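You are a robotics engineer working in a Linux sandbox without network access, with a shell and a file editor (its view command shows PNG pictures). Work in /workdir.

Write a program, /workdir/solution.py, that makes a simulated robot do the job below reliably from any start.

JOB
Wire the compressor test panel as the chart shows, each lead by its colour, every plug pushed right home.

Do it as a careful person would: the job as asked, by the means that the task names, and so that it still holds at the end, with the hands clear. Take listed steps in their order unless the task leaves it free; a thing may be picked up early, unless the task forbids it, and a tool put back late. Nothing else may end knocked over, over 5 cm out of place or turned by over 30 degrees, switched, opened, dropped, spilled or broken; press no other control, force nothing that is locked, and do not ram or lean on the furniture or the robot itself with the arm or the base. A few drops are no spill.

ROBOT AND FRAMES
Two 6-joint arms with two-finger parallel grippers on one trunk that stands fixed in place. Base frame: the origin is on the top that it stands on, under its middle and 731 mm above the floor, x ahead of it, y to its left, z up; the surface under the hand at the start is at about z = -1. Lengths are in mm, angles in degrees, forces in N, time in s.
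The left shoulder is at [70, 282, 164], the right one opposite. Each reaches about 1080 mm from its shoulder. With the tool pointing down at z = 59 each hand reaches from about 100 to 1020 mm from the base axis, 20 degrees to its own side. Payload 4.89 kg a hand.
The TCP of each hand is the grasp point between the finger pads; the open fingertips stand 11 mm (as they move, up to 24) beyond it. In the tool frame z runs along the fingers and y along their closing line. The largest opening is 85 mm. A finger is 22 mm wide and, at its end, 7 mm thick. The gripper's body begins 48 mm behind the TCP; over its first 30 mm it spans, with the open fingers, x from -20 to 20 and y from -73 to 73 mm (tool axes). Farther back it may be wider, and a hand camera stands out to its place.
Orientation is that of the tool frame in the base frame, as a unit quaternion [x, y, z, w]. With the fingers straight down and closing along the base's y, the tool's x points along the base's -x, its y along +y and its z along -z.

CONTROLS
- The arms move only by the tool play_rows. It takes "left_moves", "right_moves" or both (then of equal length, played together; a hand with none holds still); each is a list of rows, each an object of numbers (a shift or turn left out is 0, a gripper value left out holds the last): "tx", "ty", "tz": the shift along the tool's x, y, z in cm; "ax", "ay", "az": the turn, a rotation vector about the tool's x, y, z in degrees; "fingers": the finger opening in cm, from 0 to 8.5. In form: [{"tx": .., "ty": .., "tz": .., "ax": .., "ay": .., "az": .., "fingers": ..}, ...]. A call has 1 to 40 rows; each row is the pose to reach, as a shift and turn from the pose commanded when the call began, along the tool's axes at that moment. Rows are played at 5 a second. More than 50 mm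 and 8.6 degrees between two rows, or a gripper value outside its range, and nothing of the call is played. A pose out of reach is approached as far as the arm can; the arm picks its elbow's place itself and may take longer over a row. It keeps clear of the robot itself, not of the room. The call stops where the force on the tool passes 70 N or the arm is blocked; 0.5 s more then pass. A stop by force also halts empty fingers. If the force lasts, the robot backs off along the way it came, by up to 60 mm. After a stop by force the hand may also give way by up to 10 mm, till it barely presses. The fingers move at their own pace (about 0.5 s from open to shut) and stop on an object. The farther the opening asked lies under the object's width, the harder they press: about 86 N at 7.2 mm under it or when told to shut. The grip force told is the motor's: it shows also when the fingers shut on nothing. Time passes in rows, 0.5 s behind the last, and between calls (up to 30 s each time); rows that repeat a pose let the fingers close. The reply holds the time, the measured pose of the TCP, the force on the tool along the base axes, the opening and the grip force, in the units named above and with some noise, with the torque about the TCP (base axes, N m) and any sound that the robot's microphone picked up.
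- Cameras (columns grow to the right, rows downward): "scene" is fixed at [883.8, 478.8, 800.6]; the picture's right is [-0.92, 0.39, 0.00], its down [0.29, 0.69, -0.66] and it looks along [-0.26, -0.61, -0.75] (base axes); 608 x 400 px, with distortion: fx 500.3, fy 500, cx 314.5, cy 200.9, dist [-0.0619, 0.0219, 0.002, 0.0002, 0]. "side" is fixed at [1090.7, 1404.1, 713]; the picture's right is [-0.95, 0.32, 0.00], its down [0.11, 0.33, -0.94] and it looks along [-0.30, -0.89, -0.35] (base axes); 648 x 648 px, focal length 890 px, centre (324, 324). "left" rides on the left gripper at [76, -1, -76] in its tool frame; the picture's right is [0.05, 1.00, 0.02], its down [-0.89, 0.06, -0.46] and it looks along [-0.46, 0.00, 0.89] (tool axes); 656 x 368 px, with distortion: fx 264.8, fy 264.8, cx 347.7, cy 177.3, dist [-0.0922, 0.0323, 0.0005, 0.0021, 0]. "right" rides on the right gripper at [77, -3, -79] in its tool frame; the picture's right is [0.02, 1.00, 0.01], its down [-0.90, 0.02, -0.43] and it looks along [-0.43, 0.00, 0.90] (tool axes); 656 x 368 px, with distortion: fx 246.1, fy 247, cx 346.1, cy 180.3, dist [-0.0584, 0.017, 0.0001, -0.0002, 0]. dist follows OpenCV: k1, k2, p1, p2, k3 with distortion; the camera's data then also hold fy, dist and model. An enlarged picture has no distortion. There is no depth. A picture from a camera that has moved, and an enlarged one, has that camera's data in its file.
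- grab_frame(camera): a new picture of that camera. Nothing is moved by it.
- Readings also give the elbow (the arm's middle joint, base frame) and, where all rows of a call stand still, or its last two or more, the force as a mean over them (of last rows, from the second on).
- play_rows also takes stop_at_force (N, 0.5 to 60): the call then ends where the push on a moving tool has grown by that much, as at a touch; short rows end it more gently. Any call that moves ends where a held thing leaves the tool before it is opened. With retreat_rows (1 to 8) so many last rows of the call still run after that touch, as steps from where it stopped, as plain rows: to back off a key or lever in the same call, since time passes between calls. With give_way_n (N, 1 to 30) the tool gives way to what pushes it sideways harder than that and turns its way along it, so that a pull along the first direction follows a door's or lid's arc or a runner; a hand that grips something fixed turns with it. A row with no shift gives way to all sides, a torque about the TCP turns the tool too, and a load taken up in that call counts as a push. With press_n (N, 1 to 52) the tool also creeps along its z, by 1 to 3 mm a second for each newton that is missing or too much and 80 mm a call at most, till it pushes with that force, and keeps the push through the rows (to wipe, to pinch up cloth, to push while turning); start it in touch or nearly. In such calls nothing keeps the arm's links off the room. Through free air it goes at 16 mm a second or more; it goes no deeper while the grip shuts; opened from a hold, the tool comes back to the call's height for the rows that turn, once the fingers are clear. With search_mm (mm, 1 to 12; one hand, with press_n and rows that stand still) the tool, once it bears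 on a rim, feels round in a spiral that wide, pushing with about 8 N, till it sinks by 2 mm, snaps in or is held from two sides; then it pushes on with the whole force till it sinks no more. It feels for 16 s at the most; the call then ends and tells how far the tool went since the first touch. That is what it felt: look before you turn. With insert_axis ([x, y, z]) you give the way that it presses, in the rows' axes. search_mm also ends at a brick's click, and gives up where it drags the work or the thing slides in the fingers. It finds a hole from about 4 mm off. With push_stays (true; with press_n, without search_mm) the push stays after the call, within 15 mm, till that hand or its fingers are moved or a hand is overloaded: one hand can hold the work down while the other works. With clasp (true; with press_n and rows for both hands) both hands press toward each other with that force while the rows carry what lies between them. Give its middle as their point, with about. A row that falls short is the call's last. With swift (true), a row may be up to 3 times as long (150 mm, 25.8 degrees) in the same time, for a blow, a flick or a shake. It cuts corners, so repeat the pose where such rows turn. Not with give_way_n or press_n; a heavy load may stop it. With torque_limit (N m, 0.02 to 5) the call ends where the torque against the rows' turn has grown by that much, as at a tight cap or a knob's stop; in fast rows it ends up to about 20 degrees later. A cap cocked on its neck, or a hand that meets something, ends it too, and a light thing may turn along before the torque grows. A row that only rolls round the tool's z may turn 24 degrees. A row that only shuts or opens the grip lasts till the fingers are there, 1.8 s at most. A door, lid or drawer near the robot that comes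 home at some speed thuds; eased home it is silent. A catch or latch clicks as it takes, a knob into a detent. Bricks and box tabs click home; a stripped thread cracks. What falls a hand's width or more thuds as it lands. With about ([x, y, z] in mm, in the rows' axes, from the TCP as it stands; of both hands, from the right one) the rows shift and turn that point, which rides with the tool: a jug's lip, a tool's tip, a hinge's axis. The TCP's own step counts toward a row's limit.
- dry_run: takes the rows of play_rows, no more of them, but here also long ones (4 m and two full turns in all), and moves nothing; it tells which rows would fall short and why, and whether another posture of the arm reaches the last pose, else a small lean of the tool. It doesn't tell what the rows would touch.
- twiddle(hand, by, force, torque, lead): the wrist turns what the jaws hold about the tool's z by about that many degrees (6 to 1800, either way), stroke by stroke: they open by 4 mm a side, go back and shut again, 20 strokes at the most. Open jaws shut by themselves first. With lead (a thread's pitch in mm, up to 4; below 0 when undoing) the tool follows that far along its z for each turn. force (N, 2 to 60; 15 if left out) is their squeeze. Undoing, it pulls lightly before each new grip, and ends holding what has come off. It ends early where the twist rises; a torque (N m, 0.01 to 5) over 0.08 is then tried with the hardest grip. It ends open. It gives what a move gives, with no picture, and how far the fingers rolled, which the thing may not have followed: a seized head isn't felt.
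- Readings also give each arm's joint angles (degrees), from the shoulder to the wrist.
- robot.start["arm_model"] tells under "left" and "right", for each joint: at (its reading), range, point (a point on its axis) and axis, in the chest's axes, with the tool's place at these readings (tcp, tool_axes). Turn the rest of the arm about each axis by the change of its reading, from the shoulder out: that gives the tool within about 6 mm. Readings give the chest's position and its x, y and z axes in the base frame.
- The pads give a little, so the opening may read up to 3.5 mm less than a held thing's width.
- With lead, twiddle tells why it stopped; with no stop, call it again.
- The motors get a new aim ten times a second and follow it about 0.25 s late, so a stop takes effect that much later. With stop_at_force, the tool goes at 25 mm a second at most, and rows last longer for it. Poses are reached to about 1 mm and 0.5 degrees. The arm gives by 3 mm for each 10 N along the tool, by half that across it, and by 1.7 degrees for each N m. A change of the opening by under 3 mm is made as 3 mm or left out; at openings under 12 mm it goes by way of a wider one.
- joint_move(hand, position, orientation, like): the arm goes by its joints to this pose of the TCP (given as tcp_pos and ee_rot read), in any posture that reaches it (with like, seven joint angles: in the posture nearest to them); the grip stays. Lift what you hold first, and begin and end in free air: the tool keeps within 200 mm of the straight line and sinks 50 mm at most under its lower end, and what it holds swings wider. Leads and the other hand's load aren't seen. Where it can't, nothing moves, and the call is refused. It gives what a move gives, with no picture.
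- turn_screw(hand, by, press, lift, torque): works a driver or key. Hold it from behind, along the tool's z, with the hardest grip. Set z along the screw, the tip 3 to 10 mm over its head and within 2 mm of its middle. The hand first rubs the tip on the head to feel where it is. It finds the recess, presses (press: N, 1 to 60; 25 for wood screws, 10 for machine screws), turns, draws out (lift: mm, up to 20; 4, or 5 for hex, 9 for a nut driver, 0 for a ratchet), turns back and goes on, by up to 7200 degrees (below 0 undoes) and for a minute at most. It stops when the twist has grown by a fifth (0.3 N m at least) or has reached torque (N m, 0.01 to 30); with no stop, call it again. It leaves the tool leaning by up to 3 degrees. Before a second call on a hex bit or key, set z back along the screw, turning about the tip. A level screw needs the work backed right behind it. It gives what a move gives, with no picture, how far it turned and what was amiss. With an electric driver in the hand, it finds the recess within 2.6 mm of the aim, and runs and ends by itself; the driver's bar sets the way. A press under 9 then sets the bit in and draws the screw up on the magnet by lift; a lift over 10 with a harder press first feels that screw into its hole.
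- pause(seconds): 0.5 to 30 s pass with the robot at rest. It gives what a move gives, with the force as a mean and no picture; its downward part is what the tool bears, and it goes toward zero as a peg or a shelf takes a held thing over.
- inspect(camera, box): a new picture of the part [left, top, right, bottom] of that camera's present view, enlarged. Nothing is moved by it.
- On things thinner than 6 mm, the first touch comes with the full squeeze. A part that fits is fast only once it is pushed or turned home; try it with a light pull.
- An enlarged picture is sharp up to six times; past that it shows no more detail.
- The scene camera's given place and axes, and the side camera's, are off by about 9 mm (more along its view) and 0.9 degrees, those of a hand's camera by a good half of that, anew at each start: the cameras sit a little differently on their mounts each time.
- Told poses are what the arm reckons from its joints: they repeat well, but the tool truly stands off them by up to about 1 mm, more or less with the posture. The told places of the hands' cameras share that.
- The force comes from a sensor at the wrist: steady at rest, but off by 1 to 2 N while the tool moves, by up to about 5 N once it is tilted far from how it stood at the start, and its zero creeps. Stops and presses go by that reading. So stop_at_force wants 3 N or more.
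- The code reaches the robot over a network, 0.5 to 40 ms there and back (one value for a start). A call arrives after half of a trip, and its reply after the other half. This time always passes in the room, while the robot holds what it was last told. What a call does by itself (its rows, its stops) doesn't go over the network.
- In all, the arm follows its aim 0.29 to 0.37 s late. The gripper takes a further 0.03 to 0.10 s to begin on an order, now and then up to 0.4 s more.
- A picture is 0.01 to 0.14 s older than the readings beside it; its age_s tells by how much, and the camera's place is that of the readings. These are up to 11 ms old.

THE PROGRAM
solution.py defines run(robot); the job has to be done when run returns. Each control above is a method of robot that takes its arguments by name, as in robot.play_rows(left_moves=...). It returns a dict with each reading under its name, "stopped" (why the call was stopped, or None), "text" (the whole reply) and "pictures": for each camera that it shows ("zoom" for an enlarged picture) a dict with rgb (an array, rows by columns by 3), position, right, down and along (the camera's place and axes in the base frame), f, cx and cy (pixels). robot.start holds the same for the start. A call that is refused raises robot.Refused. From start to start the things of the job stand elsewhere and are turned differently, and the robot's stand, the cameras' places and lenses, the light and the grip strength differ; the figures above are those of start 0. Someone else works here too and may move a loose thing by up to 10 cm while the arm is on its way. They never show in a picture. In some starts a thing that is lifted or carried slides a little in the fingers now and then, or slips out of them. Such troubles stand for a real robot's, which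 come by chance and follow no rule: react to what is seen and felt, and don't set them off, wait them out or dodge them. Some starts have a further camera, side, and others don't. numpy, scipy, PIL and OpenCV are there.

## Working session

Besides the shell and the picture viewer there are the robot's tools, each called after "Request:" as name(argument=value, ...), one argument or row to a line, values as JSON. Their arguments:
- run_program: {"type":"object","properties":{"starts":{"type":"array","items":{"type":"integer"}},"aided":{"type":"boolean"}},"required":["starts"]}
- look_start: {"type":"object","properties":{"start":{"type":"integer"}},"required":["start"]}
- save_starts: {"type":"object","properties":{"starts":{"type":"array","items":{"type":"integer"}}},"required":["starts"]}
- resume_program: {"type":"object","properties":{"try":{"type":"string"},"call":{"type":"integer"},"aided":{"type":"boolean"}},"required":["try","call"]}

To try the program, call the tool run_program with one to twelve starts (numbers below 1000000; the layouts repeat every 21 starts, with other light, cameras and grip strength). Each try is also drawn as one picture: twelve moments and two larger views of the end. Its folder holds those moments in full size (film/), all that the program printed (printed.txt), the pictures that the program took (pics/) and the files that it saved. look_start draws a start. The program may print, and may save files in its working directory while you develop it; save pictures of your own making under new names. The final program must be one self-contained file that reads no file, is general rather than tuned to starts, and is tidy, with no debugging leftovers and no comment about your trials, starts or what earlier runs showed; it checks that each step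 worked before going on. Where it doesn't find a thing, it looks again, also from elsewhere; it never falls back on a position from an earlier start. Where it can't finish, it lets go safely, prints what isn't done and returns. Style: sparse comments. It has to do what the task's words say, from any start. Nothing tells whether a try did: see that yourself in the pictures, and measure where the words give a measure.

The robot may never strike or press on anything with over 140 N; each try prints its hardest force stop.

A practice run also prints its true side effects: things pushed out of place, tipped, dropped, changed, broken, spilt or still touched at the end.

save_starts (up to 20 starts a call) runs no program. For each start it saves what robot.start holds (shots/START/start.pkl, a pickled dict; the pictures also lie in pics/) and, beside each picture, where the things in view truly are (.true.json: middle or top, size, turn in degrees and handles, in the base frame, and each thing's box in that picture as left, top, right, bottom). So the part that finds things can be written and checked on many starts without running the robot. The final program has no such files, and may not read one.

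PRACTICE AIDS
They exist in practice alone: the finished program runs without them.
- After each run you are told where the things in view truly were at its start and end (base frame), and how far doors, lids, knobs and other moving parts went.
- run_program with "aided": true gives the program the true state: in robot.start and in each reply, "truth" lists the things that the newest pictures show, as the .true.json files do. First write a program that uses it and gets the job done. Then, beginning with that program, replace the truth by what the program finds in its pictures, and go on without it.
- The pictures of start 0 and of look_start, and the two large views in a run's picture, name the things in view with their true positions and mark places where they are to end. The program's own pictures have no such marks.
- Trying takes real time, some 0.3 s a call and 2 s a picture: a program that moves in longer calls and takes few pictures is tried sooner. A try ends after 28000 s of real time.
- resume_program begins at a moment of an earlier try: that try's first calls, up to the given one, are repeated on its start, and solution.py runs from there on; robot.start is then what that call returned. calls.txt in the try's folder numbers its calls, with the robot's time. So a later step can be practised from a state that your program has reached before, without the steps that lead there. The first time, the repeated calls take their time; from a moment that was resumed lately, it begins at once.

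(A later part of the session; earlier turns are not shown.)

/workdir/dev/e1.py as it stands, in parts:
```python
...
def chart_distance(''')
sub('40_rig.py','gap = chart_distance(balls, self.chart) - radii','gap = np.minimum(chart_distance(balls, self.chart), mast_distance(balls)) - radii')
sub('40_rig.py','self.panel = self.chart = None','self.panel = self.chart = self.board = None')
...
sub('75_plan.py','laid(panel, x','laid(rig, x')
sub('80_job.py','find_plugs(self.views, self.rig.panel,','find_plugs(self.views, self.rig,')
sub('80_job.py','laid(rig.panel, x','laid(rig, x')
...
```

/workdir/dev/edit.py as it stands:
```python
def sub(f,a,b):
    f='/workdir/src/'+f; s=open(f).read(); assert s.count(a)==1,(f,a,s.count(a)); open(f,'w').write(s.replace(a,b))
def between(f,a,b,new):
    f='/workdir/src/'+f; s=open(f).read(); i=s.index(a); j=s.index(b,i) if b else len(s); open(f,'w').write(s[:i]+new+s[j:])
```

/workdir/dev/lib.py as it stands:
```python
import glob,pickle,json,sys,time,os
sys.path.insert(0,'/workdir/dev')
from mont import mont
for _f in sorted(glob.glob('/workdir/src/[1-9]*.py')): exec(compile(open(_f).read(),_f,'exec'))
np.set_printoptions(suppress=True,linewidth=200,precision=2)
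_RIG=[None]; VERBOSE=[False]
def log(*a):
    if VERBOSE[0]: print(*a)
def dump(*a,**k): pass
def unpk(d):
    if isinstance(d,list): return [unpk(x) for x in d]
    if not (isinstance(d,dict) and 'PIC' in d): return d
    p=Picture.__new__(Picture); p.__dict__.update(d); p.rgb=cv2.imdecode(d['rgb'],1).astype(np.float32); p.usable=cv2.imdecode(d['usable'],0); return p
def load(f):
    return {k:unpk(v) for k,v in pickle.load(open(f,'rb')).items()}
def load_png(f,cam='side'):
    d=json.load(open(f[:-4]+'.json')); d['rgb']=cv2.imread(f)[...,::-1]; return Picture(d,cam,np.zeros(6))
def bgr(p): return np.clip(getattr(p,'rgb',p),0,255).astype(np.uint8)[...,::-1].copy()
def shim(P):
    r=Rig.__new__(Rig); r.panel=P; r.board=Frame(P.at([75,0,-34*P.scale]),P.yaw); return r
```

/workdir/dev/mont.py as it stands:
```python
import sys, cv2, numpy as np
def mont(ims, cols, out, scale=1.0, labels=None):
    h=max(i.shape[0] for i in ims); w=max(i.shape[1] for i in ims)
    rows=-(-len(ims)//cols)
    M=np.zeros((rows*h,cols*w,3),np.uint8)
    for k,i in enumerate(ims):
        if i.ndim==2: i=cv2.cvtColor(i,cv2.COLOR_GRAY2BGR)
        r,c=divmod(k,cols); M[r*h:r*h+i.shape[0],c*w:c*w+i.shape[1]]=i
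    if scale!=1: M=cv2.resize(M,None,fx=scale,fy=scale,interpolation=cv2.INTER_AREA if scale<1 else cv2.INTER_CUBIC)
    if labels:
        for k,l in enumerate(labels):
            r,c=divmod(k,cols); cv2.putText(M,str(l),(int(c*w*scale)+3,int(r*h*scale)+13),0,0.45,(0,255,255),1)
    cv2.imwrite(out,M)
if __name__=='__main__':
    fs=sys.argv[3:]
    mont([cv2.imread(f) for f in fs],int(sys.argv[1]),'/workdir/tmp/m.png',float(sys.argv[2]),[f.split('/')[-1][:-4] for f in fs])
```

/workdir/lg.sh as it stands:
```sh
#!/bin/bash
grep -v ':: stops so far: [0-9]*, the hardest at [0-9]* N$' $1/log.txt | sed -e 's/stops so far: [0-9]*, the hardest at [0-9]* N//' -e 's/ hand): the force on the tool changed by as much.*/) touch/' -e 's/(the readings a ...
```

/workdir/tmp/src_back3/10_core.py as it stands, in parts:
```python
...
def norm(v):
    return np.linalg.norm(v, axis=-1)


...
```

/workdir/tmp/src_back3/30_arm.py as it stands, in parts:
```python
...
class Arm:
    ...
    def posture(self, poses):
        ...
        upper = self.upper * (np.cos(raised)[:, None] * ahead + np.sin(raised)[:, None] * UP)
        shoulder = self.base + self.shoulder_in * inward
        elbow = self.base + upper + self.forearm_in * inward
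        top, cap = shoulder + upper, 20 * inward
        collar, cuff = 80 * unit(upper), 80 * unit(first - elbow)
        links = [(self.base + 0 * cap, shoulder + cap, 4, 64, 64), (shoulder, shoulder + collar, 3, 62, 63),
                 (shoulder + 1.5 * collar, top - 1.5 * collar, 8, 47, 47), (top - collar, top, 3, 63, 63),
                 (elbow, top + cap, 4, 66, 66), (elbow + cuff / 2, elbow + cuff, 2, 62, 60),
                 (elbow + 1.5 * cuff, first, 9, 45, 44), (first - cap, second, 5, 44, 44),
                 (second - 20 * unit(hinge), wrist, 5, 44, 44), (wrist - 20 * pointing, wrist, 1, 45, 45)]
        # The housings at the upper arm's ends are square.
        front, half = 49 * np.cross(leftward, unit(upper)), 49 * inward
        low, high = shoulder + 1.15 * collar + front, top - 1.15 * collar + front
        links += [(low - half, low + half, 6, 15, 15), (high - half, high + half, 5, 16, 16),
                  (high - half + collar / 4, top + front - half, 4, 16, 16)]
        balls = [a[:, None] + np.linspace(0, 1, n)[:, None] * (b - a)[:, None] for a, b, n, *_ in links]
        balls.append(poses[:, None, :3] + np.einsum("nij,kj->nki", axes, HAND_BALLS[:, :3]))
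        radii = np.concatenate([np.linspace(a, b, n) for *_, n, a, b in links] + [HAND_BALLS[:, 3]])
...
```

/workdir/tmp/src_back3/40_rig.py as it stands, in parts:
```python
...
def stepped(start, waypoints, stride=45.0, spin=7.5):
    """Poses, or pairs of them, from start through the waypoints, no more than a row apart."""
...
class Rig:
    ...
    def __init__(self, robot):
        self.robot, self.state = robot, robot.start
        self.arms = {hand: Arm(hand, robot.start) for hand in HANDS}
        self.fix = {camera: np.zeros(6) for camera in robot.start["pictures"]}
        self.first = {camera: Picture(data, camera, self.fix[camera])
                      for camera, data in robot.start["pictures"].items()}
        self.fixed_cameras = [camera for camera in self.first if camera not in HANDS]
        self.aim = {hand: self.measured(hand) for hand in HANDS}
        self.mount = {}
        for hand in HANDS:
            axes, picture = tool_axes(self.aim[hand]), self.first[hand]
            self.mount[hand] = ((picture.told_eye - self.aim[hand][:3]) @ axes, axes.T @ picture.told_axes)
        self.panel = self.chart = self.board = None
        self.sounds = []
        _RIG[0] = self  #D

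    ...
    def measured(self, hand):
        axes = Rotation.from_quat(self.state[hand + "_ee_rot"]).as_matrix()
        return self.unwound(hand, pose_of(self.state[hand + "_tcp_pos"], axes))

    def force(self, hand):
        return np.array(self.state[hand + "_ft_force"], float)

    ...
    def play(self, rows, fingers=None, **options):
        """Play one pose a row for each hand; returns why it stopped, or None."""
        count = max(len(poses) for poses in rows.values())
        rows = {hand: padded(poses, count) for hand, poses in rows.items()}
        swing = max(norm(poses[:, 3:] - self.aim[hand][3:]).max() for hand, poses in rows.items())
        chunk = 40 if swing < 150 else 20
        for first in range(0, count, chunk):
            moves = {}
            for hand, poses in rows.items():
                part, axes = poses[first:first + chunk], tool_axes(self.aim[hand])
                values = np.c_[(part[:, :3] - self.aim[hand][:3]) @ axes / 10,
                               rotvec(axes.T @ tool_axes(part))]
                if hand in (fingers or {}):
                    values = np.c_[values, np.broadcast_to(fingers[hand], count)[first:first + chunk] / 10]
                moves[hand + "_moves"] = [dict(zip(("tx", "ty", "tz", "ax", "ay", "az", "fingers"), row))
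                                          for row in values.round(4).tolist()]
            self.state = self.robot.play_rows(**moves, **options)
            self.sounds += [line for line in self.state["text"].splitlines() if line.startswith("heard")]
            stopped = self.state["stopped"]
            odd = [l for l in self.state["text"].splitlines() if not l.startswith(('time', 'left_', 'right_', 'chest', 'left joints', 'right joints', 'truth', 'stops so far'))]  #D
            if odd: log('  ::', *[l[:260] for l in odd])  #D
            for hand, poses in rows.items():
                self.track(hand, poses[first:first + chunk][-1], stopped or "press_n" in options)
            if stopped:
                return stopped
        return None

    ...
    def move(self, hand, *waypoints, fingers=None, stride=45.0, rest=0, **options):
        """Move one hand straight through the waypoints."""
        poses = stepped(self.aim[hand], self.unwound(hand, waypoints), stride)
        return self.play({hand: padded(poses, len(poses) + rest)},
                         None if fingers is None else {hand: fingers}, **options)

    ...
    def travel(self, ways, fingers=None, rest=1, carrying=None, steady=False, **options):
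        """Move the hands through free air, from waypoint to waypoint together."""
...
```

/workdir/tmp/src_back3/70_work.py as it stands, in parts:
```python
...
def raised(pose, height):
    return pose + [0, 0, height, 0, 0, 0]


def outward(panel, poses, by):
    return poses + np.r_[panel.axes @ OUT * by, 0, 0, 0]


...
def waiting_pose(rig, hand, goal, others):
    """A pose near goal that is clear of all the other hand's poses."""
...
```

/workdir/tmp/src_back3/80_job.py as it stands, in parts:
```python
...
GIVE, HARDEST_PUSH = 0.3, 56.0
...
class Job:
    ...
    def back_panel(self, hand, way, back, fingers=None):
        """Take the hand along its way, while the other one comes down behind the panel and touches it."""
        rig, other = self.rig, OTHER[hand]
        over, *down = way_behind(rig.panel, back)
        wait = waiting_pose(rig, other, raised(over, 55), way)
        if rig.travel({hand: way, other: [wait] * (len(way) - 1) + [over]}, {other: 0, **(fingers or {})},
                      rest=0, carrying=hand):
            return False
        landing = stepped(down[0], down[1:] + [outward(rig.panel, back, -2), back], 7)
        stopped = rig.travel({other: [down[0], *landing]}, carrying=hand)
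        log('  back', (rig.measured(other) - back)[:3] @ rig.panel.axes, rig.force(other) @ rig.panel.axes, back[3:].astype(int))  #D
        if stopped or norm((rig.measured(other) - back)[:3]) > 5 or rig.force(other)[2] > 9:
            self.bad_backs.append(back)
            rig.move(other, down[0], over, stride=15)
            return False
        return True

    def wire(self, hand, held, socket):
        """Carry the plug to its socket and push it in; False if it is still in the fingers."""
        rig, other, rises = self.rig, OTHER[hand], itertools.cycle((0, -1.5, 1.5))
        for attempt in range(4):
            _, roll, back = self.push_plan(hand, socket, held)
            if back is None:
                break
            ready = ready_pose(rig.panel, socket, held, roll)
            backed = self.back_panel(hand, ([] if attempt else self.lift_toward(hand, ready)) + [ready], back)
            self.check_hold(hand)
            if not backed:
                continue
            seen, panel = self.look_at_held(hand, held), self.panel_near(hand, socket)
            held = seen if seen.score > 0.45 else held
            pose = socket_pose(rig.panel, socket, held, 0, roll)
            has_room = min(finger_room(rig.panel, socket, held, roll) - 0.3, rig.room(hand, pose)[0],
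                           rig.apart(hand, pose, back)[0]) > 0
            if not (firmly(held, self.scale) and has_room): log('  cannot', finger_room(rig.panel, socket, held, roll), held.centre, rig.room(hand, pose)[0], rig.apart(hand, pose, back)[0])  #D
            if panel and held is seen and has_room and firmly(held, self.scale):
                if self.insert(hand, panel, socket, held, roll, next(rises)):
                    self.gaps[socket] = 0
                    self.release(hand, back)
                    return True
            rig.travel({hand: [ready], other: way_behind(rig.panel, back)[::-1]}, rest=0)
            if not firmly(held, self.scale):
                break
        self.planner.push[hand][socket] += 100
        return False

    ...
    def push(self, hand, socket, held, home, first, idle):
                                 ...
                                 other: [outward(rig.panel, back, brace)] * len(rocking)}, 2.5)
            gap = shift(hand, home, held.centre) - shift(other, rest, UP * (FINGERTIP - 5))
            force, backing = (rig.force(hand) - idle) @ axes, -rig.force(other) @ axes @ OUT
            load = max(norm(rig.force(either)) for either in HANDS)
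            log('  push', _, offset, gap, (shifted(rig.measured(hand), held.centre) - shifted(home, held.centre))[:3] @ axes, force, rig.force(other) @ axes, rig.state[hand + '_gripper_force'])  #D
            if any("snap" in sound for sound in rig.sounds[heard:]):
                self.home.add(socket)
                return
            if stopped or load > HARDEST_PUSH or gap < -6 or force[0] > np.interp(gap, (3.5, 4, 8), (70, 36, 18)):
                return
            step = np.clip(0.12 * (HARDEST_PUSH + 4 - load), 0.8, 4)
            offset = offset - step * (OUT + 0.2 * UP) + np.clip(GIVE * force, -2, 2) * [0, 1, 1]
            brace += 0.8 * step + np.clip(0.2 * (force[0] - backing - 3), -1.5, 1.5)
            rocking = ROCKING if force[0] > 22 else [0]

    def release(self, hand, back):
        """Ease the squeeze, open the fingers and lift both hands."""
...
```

View /workdir/tmp/m.png

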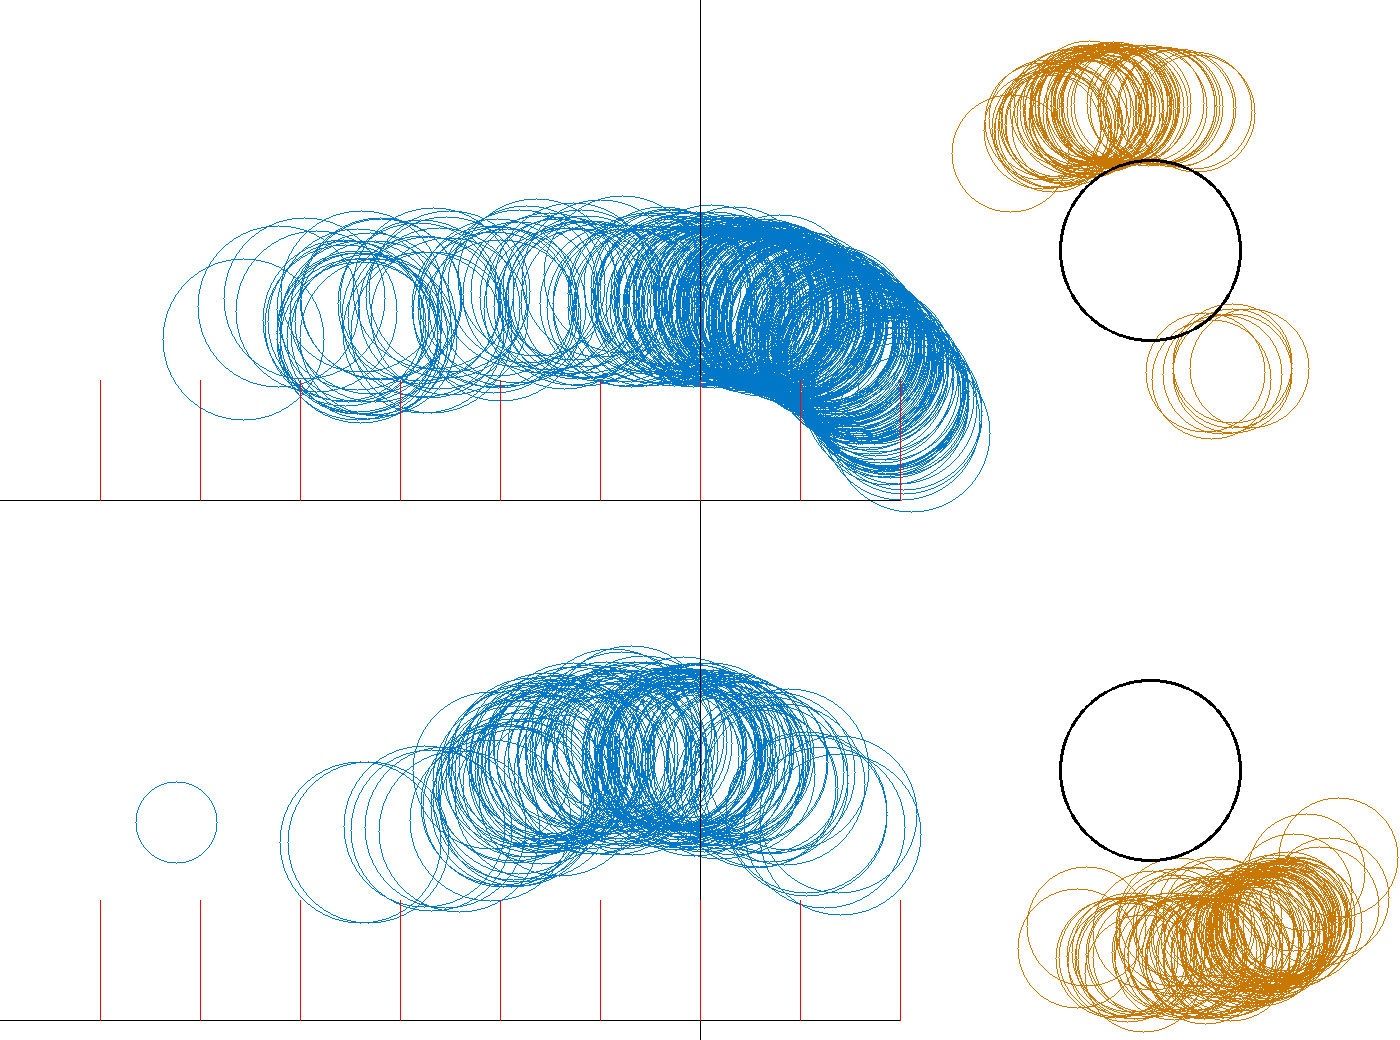

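```bash
cd /workdir/dev && cat edit.py && python - <<'E'
import re
p='/workdir/src/30_arm.py'; s=open(p).read()
old="""                 (elbow + 1.5 * cuff, first, 9, 45, 44), (first - cap, second, 5, 44, 44),
"""
new="""                 (elbow + 1.5 * cuff - cap / 2, first + cuff / 6 - cap / 4, 9, 60, 63), (first, second, 5, 44, 44),
"""
assert old in s
open(p,'w').write(s.replace(old,new))
E
python t_dry.py | grep -E "'f'|w1|'u'"; cat t_table.py; cat t_flow.py; cat fake.py
```

```text
def sub(f,a,b):
    f='/workdir/src/'+f; s=open(f).read(); assert s.count(a)==1,(f,a,s.count(a)); open(f,'w').write(s.replace(a,b))
def between(f,a,b,new):
    f='/workdir/src/'+f; s=open(f).read(); i=s.index(a); j=s.index(b,i) if b else len(s); open(f,'w').write(s[:i]+new+s[j:])
('cam', 'f') 11 [-24. -22. -18. -14. -11.  -9.  -9.  -9.]
('cam', 'u') 60 [-30. -21.  -9.  53.  65.  81.  92.  95.]
('cam', 'w1') 287 [-26. -24. -21. -19. -16. -12. -10.  -3.]
('f', 'w1') 1 [-12. -12. -12. -12. -12. -12. -12. -12.]
('f', 'w2') 24 [-29. -17. -10.  -7.  -4.  -0.   1.   1.]
('f', 'w3') 100 [-20. -18. -13.  -9.  -7.   0.   5.   6.]
('fi', 'u') 18 [-6. -6. -1. 61. 82. 89. 90. 90.]
('fi', 'w1') 140 [-19. -17. -14. -12. -11.  -8.  -6.  -5.]
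('h', 'u') 3 [55. 56. 59. 62. 67. 70. 71. 71.]
('h', 'w1') 11 [-17. -16. -15. -15. -15. -11. -10. -10.]
('u', 'w2') 103 [-22.  -3.   5.  13.  22.  53.  69.  72.]
('u', 'w3') 166 [-12.  -9.   1.   9.  16.  34.  69.  80.]
('w1', 'w2') 243 [-15. -14. -12. -10.  -9.  -7.  -3.   3.]
('w1', 'w3') 2 [-10. -10.  -9.  -8.  -7.  -6.  -6.  -6.]
from fake import *
for k in [int(a) for a in sys.argv[1].split(',')]:
    r=rig_for(k); P=r.panel; held=in_hand(P.scale,0); ys=np.arange(-400,481,20)
    for h in HANDS:
        s=''
        ok=[r.room(h,[grasp_pose(Plug(None,lying_at(P,x,y),P.axes@rot('z',yaw)@-OUT),held) for y in ys]) for x,yaw in ((95,0),(60,0),(150,0))]
        for y,a,b,c in zip(ys,*ok): s+=('|' if y in(-240,0,240) else '')+('#' if min(a,b)>6 else '+' if a>6 else 'o' if c>6 else 'i' if b>6 else '.')
        c=[plan_push(r,h,sk,0,())[0] for sk in range(10)]
        print('%2d'%k,h[0],s,*['%4.0f'%x for x in c],flush=True)
# kinematic rehearsal of the whole job with made-up plugs (no pictures)
from fake import *
import lib
lib.log=lambda *a:print(*a) if a[0]=="  attempts" else 0
W=['black','red','yellow','black','red','blue','yellow','blue','white','white']
class F2(Fake):
    def play_rows(s,**k):
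        st=Fake.play_rows(s,**k); st['text']=''; st['stopped']=None
        for h in HANDS:
            for r in k.get(h+'_moves',[]):
                if 'fingers' in r: st[h+'_gripper_width']=max(r['fingers']*10,s.girth*(st[h+'_tcp_pos'][2]<60)); st[h+'_gripper_force']=80*(r['fingers']==0)
        return st
lib.occupied=lambda v,p:np.zeros(p.shape[:2]); lib.View=lambda *a:None
lib.close_plug=lambda v,P,p:p; lib.trace_cable=lambda v,p,s:[Plug(p.colour,p.at(-a),p.way) for a in (26,35,44,53,62)]
Rig.shoot=lambda *a:None
def look(s,h,held): held.score=1; return held
Job.look_at_held=look; Job.panel_near=lambda s,h,k:s.rig.panel
def push(s,h,k,*a): s.home.add(k); return True
Job.push=push

cg=Job.choose_grasp
def cg2(s,*a): s.g=cg(s,*a); return s.g
Job.choose_grasp=cg2
pl=Rig.play
def play(s,rows,*a,**k):
    n=max(len(v) for v in rows.values()); c=s.clearances(np.stack([padded(rows.get(h,[s.aim[h]]),n) for h in HANDS],1))
    if c.min()<0: s.out.append('!%s%s'%([f.name for f in traceback.extract_stack()][2:-1],c.astype(int)))
    return pl(s,rows,*a,**k)
import traceback
Rig.play=play
seed=int(sys.argv[2]) if len(sys.argv)>2 else 0
for k in [int(a) for a in sys.argv[1].split(',')]:
    g=np.random.default_rng(k+100*seed); f=F2(k); r=Rig(f); r.panel,r.chart=Frame.of(L2[k][0]),Frame.of(L2[k][1]); P=r.panel; r.board=Frame(P.at([75,0,-34*P.scale]),P.yaw); f.girth=10*P.scale; t=time.time()
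    job=Job(r,W); out=r.out=[]
    def mk(c,x,y,yaw): p=laid(r,x,y,yaw); p.colour,p.score=c,.9; return p
    job.loose=[mk(c,g.uniform(35,110),y*P.scale/1.18+d+g.uniform(-8,8),g.uniform(-40,40)) for c,y in dict(red=-185,blue=-105,white=0,black=93,yellow=177).items() for d in (-20,20)]
    for n in range(20):
        if not job.loose: break
        try:
            ys=[0]+[job.across(p.centre) for p in job.loose]
            take_posts(r,OVERHEAD,{h:np.clip(max(SIDE[h]*y for y in ys)-290,0,150) for h in HANDS})
            if n==0: del out[:]
            job.fetch(job.next_moves()); m=job.g.move
            job.loose=[p for p in job.loose if p.colour!=m.colour]
            done=m.socket in job.home
            if m.landing is not None: job.loose.append(mk(m.colour,g.uniform(80,110),m.landing+g.uniform(-25,25),g.uniform(-35,35)+(0.25*(job.planner.ys[m.socket]-m.landing) if done else 0)))
            if not done: job.loose.append(mk(m.colour,80,m.place,0))
            out.append('%s/%s%s'%(m.colour[:3],m.hand[0],TERMINALS[m.socket] if done else '>%d'%m.place))
        except Failed as e:
            out.append('[%s %s]'%(e,[x.name for x in traceback.extract_tb(e.__traceback__)][1:-1])); let_go(r)
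    print(k,'cpu %d sim %d'%(time.time()-t,f.t),*out,flush=True)
from lib import *
L=pickle.load(open('/workdir/tmp/layouts.pkl','rb'))
class Fake:
    class Refused(Exception): pass
    def __init__(s,i):
        s.start=pickle.load(open(f'/workdir/shots/{i}/start.pkl','rb')); s.st=dict(s.start); s.t=0
    def play_rows(s,**k):
        st=dict(s.st)
        for h in HANDS:
            if h+'_moves' in k:
                r=k[h+'_moves'][-1]; R=Rotation.from_quat(st[h+'_ee_rot']).as_matrix(); n=len(k[h+'_moves'])
                st[h+'_tcp_pos']=st[h+'_tcp_pos']+R@[r['tx'],r['ty'],r['tz']]*10
                st[h+'_ee_rot']=Rotation.from_matrix(R@turn([r['ax'],r['ay'],r['az']])).as_quat()
        s.t+=n*.2+.7; s.st=st; return st
L2=pickle.load(open('/workdir/tmp/layouts2.pkl','rb'))
def rig_for(i):
    r=Rig(Fake(i)); r.panel,r.chart=Frame.of(L2[i][0]),Frame.of(L2[i][1]); r.board=shim(r.panel).board; return r
```

```bash
cd /workdir/dev && python - <<'E'
from edit import *
sub('40_rig.py',"""        self.sounds = []
""","""        self.sounds, self.cramped = [], False
""")
sub('40_rig.py',"""            stopped = self.state["stopped"]
""","""            self.cramped |= any(words in self.state["text"] for words in ("the other arm", "leant on"))
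            stopped = self.state["stopped"]
""")
between('80_job.py',"""        wait = waiting_pose(rig, other, raised(over, 55), way)""","    def wire(","""        wait = waiting_pose(rig, other, raised(over, 55), way)
        rig.cramped = False
        stopped = rig.travel({hand: way, other: [wait] * (len(way) - 1) + [over]}, {other: 0, **(fingers or {})},
                             rest=0, carrying=hand)
        if not (stopped or rig.cramped):
            landing = stepped(down[0], down[1:] + [outward(rig.panel, back, -2), back], 7)
            stopped = rig.travel({other: [down[0], *landing]}, carrying=hand) or rig.cramped
            log('  back', (rig.measured(other) - back)[:3] @ rig.panel.axes, rig.force(other) @ rig.panel.axes, back[3:].astype(int))  #D
            if not stopped and norm((rig.measured(other) - back)[:3]) < 5 and rig.force(other)[2] < 9:
                return True
            rig.move(other, down[0], over, stride=15)
        self.bad_backs.append(back)
        return False

""")
sub('80_job.py',"""                    self.release(hand, back)
                    return True
            rig.travel(""","""                    self.release(hand, back)
                    return True
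            if rig.cramped:
                self.bad_backs.append(back)
            rig.travel(""")
sub('80_job.py',"""            if stopped or load > HARDEST_PUSH or gap < -6 or force[0] > np.interp(gap, (3.5, 4, 8), (70, 36, 18)):
                return
""","""            jammed = force[0] > np.interp(gap, (3.5, 4, 8), (70, 36, 18))
            if stopped or rig.cramped or jammed or load > HARDEST_PUSH or gap < -6:
                return
""")
E
(timeout 570 python t_flow.py 12,13,15,4,9 > ../tmp/f1.txt 2>&1 &) ; timeout 560 python t_flow.py 18,6,8,14,5 > ../tmp/f2.txt 2>&1; sleep 5; cat ../tmp/f1.txt ../tmp/f2.txt
```

```text
12 cpu 44 sim 353 whi/l>460 blu/l>360 red/lR red/lT2A bla/lC bla/lT1 yel/lS yel/lHERM blu/lT2B blu/lCOM whi/lFAN whi/lM
13 cpu 41 sim 358 whi/l>460 blu/l>350 red/lT2A red/lR bla/lC bla/lT1 yel/lS yel/lHERM blu/lT2B blu/lCOM whi/lFAN whi/lM
15 cpu 37 sim 358 whi/l>460 blu/l>360 red/lR red/lT2A bla/lC bla/lT1 yel/lS yel/lHERM blu/lT2B blu/lCOM whi/lFAN whi/lM
4 cpu 41 sim 365 whi/l>460 blu/l>360 red/lR red/lT2A bla/lC bla/lT1 yel/lS yel/lHERM blu/lT2B blu/rCOM whi/lFAN whi/rM
9 cpu 44 sim 364 whi/l>280 blu/l>460 red/lR red/lT2A bla/lC bla/lT1 yel/lS yel/lHERM blu/lT2B blu/rCOM whi/rFAN whi/rM
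18 cpu 45 sim 372 bla/l>-290 yel/l>-310 !['wire', 'back_panel', 'travel'][  19 -500   73  500   40] !['wire', 'insert', 'move'][  23 -500   72  500   29] !['wire', 'release'][  19 -500   73  500   29] whi/rM whi/rFAN blu/rCOM blu/rT2B yel/lHERM yel/rS red/lT2A red/lR bla/lT1 bla/lC
  attempts 105
6 cpu 38 sim 378 whi/l>270 blu/l>-290 red/lR red/rT2A bla/lC bla/rT1 yel/lS yel/rHERM blu/lT2B blu/rCOM whi/rFAN whi/rM
8 cpu 42 sim 361 bla/l>-300 yel/l>250 whi/rM whi/rFAN blu/rCOM blu/rT2B yel/rHERM yel/rS red/rT2A red/rR bla/lT1 bla/rC
14 cpu 39 sim 364 bla/r>-290 yel/l>280 whi/rM whi/rFAN blu/rCOM blu/rT2B yel/lHERM yel/lS red/rT2A red/lR bla/rT1 bla/lC
  attempts 462
5 cpu 52 sim 386 whi/l>280 blu/l>-280 red/lR red/rT2A bla/lC bla/rT1 yel/rS yel/rHERM blu/lT2B blu/rCOM whi/rFAN whi/rM
```

```bash
cd /workdir && ./lg.sh runs/035_start81 170 | grep -B5 -A1 FAILED; ./lg.sh runs/035_start58 170 | grep -B5 -A1 FAILED; ./lg.sh runs/035_start58 170 | awk '$1>535' | grep -v loose; ls runs/035_start81/*missed* runs/035_start58/*missed*
```

```text
83.5 loose yel0.88(78,163,-34,57) blu0.87(73,-121,-34,-21) whi0.86(120,30,-34,-19) whi0.85(76,-4,-34,-4) red0.83(91,-165,-34,-36) blu0.83(38,-144,-34,-40) red0.83(56,-227
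83.5 grasp 565 yellow left None -50.0 -100.0 [ 78 163 -34] 0 plug 46.99 [79 1 0] 27.79
94.3 close [('yellow', 0.89, 1), ('yellow', 0.89, 1), ('yellow', 0.82, 28), ('yellow', 0.9, 1), ('yellow', 0.89, 1)]
94.3 grasp 560 yellow left None -50.0 -100.0 [ 78 163 -33] 0 plug 41.47 [79 2 0] 27.79
105.1 shut 14.6 [-0.5 -0.3 1.1]
109.5 FAILED the fingers did not get hold of the yellow lead
112.9 loose whi0.89(76,-4,-34,-4) whi0.89(120,30,-34,-19) blu0.87(39,-144,-33,-40) yel0.87(77,163,-34,48) red0.85(91,-165,-33,-36) red0.84(56,-227,-34,3) blu0.82(73,-121,
--
326.1 loose red0.86(56,-227,-34,4) yel0.86(75,-96,-34,6) red0.85(91,-165,-33,-36) bla0.72(80,-291,-43,-4) yel0.64(102,-104,-33,6) bla0.61(123,-353,-45,56)
326.1 grasp 403 yellow left 6 -80.0 -80.0 [ 75 -96 -34] 8 plug 45.75 [27 -3 6] 27.79
339.5 close [('yellow', 0.9, 0), ('yellow', 0.9, 0), ('yellow', 0.76, 28), ('yellow', 0.42, 9), ('yellow', 0.89, 0), ('yellow', 0.9, 0), ('yellow', 0.76, 28), ('yellow', 
339.5 grasp 395 yellow left 6 -80.0 -80.0 [ 75 -96 -33] 0 plug 42.52 [27 0 0] 27.79
350.4 shut 14.6 [-0.2 -0.3 1. ]
354.6 FAILED the fingers did not get hold of the yellow lead
358.0 loose yel0.87(75,-96,-34,0) red0.86(91,-165,-33,-36) red0.86(56,-227,-33,4) bla0.76(80,-291,-43,-4) yel0.66(102,-108,-33,-2) bla0.58(124,-353,-46,53)
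317.8 loose yel0.95(73,192,-33,-25) blu0.92(103,409,-45,-24) yel0.88(60,212,-33,-8) blu0.88(82,462,-45,5) whi0.87(98,277,-46,8) whi0.82(80,331,-44,1)
317.8 grasp 366 yellow right 2 60.0 60.0 [ 60 212 -33] 8 plug 83.89 [-30 4 7] 32.21
334.2 close [('yellow', 0.92, 2), ('yellow', 0.94, 23), ('yellow', 0.92, 1), ('yellow', 0.41, 10), ('yellow', 0.92, 2), ('yellow', 0.91, 1), ('yellow', 0.94, 23), ('yello
334.2 grasp 399 yellow right 2 60.0 60.0 [ 60 213 -32] 0 plug 120.7 [-29 0 0] 32.21
345.9 shut 17.71 [-0.2 0.3 -0.6]
350.1 FAILED the fingers did not get hold of the yellow lead
353.6 loose yel0.93(58,216,-34,-21) yel0.92(76,193,-34,-35) blu0.92(81,462,-45,4) blu0.90(103,409,-45,-24) whi0.87(98,277,-46,8) whi0.85(80,331,-45,0)
--
443.5 loose yel0.91(59,216,-34,-22) whi0.90(98,278,-46,8) yel0.90(76,194,-35,-36) whi0.82(81,332,-45,0)
443.5 grasp 397 yellow left 6 180.0 180.0 [ 59 216 -34] 8 plug 63.2 [-33 4 6] 27.52
457.6 close [('yellow', 0.85, 1), ('yellow', 0.85, 2), ('yellow', 0.91, 28), ('yellow', 0.85, 2), ('yellow', 0.87, 1), ('yellow', 0.9, 28)]
457.6 grasp 394 yellow left 6 180.0 180.0 [ 59 215 -33] 0 plug 64.73 [-32 -1 -2] 27.52
468.5 shut 17.02 [ 0. -0.2 1. ]
472.7 FAILED the fingers did not get hold of the yellow lead
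476.4 loose yel0.92(59,217,-34,-22) yel0.90(78,196,-34,-33) whi0.90(98,278,-46,7) whi0.82(81,332,-46,0)
545.9 close [('yellow', 0.87, 2), ('yellow', 0.88, 2), ('yellow', 0.88, 2), ('yellow', 0.89, 2)]
545.9 grasp 124 yellow right 2 None 180.0 [105 176 -31] 0 plug 5.0 [-41 0 0] 19.51
551.9 shut 9.99 [ 0.3 -0.3 -0.6]
551.9 way 1 23 [ 30.7 500. 56.4 500. 36.42]
560.9 back [-0.71 0.15 -0.67] [0.75 0.29 1.7 ] [-50 -29 -4]
560.9 held 0.53 [2.72 0. 1.94] -14.18 [ 8 19 3]
560.9 cannot 0.0 [ 8.77 0. 21.11] 59.2 11.82
562.5 way 1 14 [ 41.33 500. 57.18 500. 10.08]
569.8 back [-0.31 -1.01 -0.06] [-2.34 0.57 2.1 ] [ 39 -38 -14]
569.8 held 0.69 [-2.33 0. -1.33] 11.05 [ 7 12 -12]
572.8 push 0 [2.5 0. 0. ] 4.54 [ 4.56 -0.43 1.13] [ 7.23 -3.58 -1.2 ] [-4.81 1.57 3. ] 47.0
573.8 push 1 [-1.5 -1.07 -1.16] 1.8 [ 1.73 -0.63 0.93] [10.19 -0.2 2.1 ] [-14.58 1.91 3.6 ] 46.5
574.9 :: heard: snap
574.9 push 2 [-5.5 -1.13 -1.33] -0.63 [-0.63 -0.7 1.02] [13.57 1.89 1.1 ] [-18.88 2.9 4.1 ] 47.1
580.6 grasp 260 white right 8 200.0 200.0 [ 81 331 -46] 8 plug 25.41 [9 0 0] 19.51
594.9 close [('white', 0.9, 2), ('white', 0.91, 3), ('white', 0.9, 3), ('white', 0.85, 3)]
594.9 grasp 236 white right 8 200.0 200.0 [ 81 331 -42] 0 plug 5.0 [10 1 -5] 19.51
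600.8 shut 9.99 [ 0.5 -0.3 -0.6]
600.8 hoist 277 277 0 False [[0, 0], [15, 2], [0, 0], [0, 0], [0, 0], [0, 0]]
619.7 back [-0.25 0.49 0.26] [-4.1 1.57 1.4 ] [-20 -38 -14]
619.7 held 0.47 [3.46 0. 2.01] -20.0 [ 8 19 2]
619.7 cannot 0.0 [ 9.23 0. 20.53] 35.31 5.57
621.3 way 0 5 [ 44.99 500. 70.72 500. -5.49]
626.3 back [-0.41 0.2 -0.19] [-0.55 0.39 1.4 ] [-50 -48 -15]
626.3 held 0.48 [-1.7 0. -1.22] 9.48 [ 8 3 -19]
629.3 push 0 [2.5 0. 0. ] 4.71 [ 4.62 -0.2 2.14] [ 3.75 -1.91 3.6 ] [-5.11 2.23 2.5 ] 47.4
630.4 push 1 [-1.5 -0.57 0.28] 3.93 [ 3.53 -0. 2.2 ] [14.81 0.78 2.1 ] [-12.35 0.65 3.1 ] 46.5
631.4 push 2 [-5.5 -0.34 0.11] 3.65 [ 2.91 -0.34 2.26] [23.04 1.6 0. ] [-24.12 0.5 4.7 ] 46.6
633.6 push 3 [-9.5 0.14 -0.69] 0.09 [-0.76 -0.19 0.67] [26.65 2.64 -3.2 ] [-32.85 2.3 5.6 ] 47.0
635.9 :: heard: snap
635.9 push 4 [-12.69 0.93 -2.29] -2.68 [-3.32 0.2 -0.43] [27.94 0.61 -1.3 ] [-36.62 4.01 5.1 ] 47.0
642.3 grasp 148 white right 9 None 200.0 [104 208 -34] 8 plug 38.94 [-67 9 4] 19.52
656.6 close [('white', 0.9, 3), ('white', 0.89, 2), ('white', 0.9, 3), ('white', 0.89, 2)]
656.6 grasp 111 white right 9 None 200.0 [104 208 -31] 0 plug 5.0 [-67 0 0] 19.52
662.6 shut 9.99 [ 0.6 -0.3 -0.9]
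670.3 back [-1.28 1.09 0.1 ] [-7.51 1.8 2.5 ] [-20 -25 -28]
670.3 held 0.46 [ 0.82 0. -1.65] 0.21 [ 9 19 3]
673.2 push 0 [2.5 0. 0. ] 4.98 [ 4.87 -0.87 1.51] [ 5.87 -2.55 2. ] [-8.73 2.4 3.5 ] 46.9
674.3 push 1 [-1.5 -0.77 -0.2 ] 2.69 [ 2.62 -1.01 1.39] [11.15 0.06 2.4 ] [-15.81 1.19 4. ] 46.8
675.3 :: heard: snap
675.3 push 2 [-5.5 -0.75 -0.28] -0.97 [-0.99 -1.04 1.78] [11. -0.22 2.3 ] [-20.15 1.88 5.1 ] 46.8
690.1 withdrawn [([90.16]), ([89.88])]
runs/035_start58/d021_missed.pkl
runs/035_start58/d030_missed.pkl
runs/035_start81/d006_missed.pkl
runs/035_start81/d023_missed.pkl
```

```bash
cd /workdir/dev && cat > t_x.py <<'E'
from lib import *
ims=[]
for r,n in (('58',21),('58',30),('81',6),('81',23)):
    h=load(glob.glob('../runs/035_start%s/d%03d*'%(r,n-1))[0]); m=load(glob.glob('../runs/035_start%s/d%03d*'%(r,n))[0])
    ims.append(np.hstack([cv2.resize(bgr(p),(520,292)) for p in (h['views'][1],*m['views'])]))
cv2.imwrite('../tmp/m.png',np.vstack(ims))
E
python t_x.py
```

```text
(no output)
```

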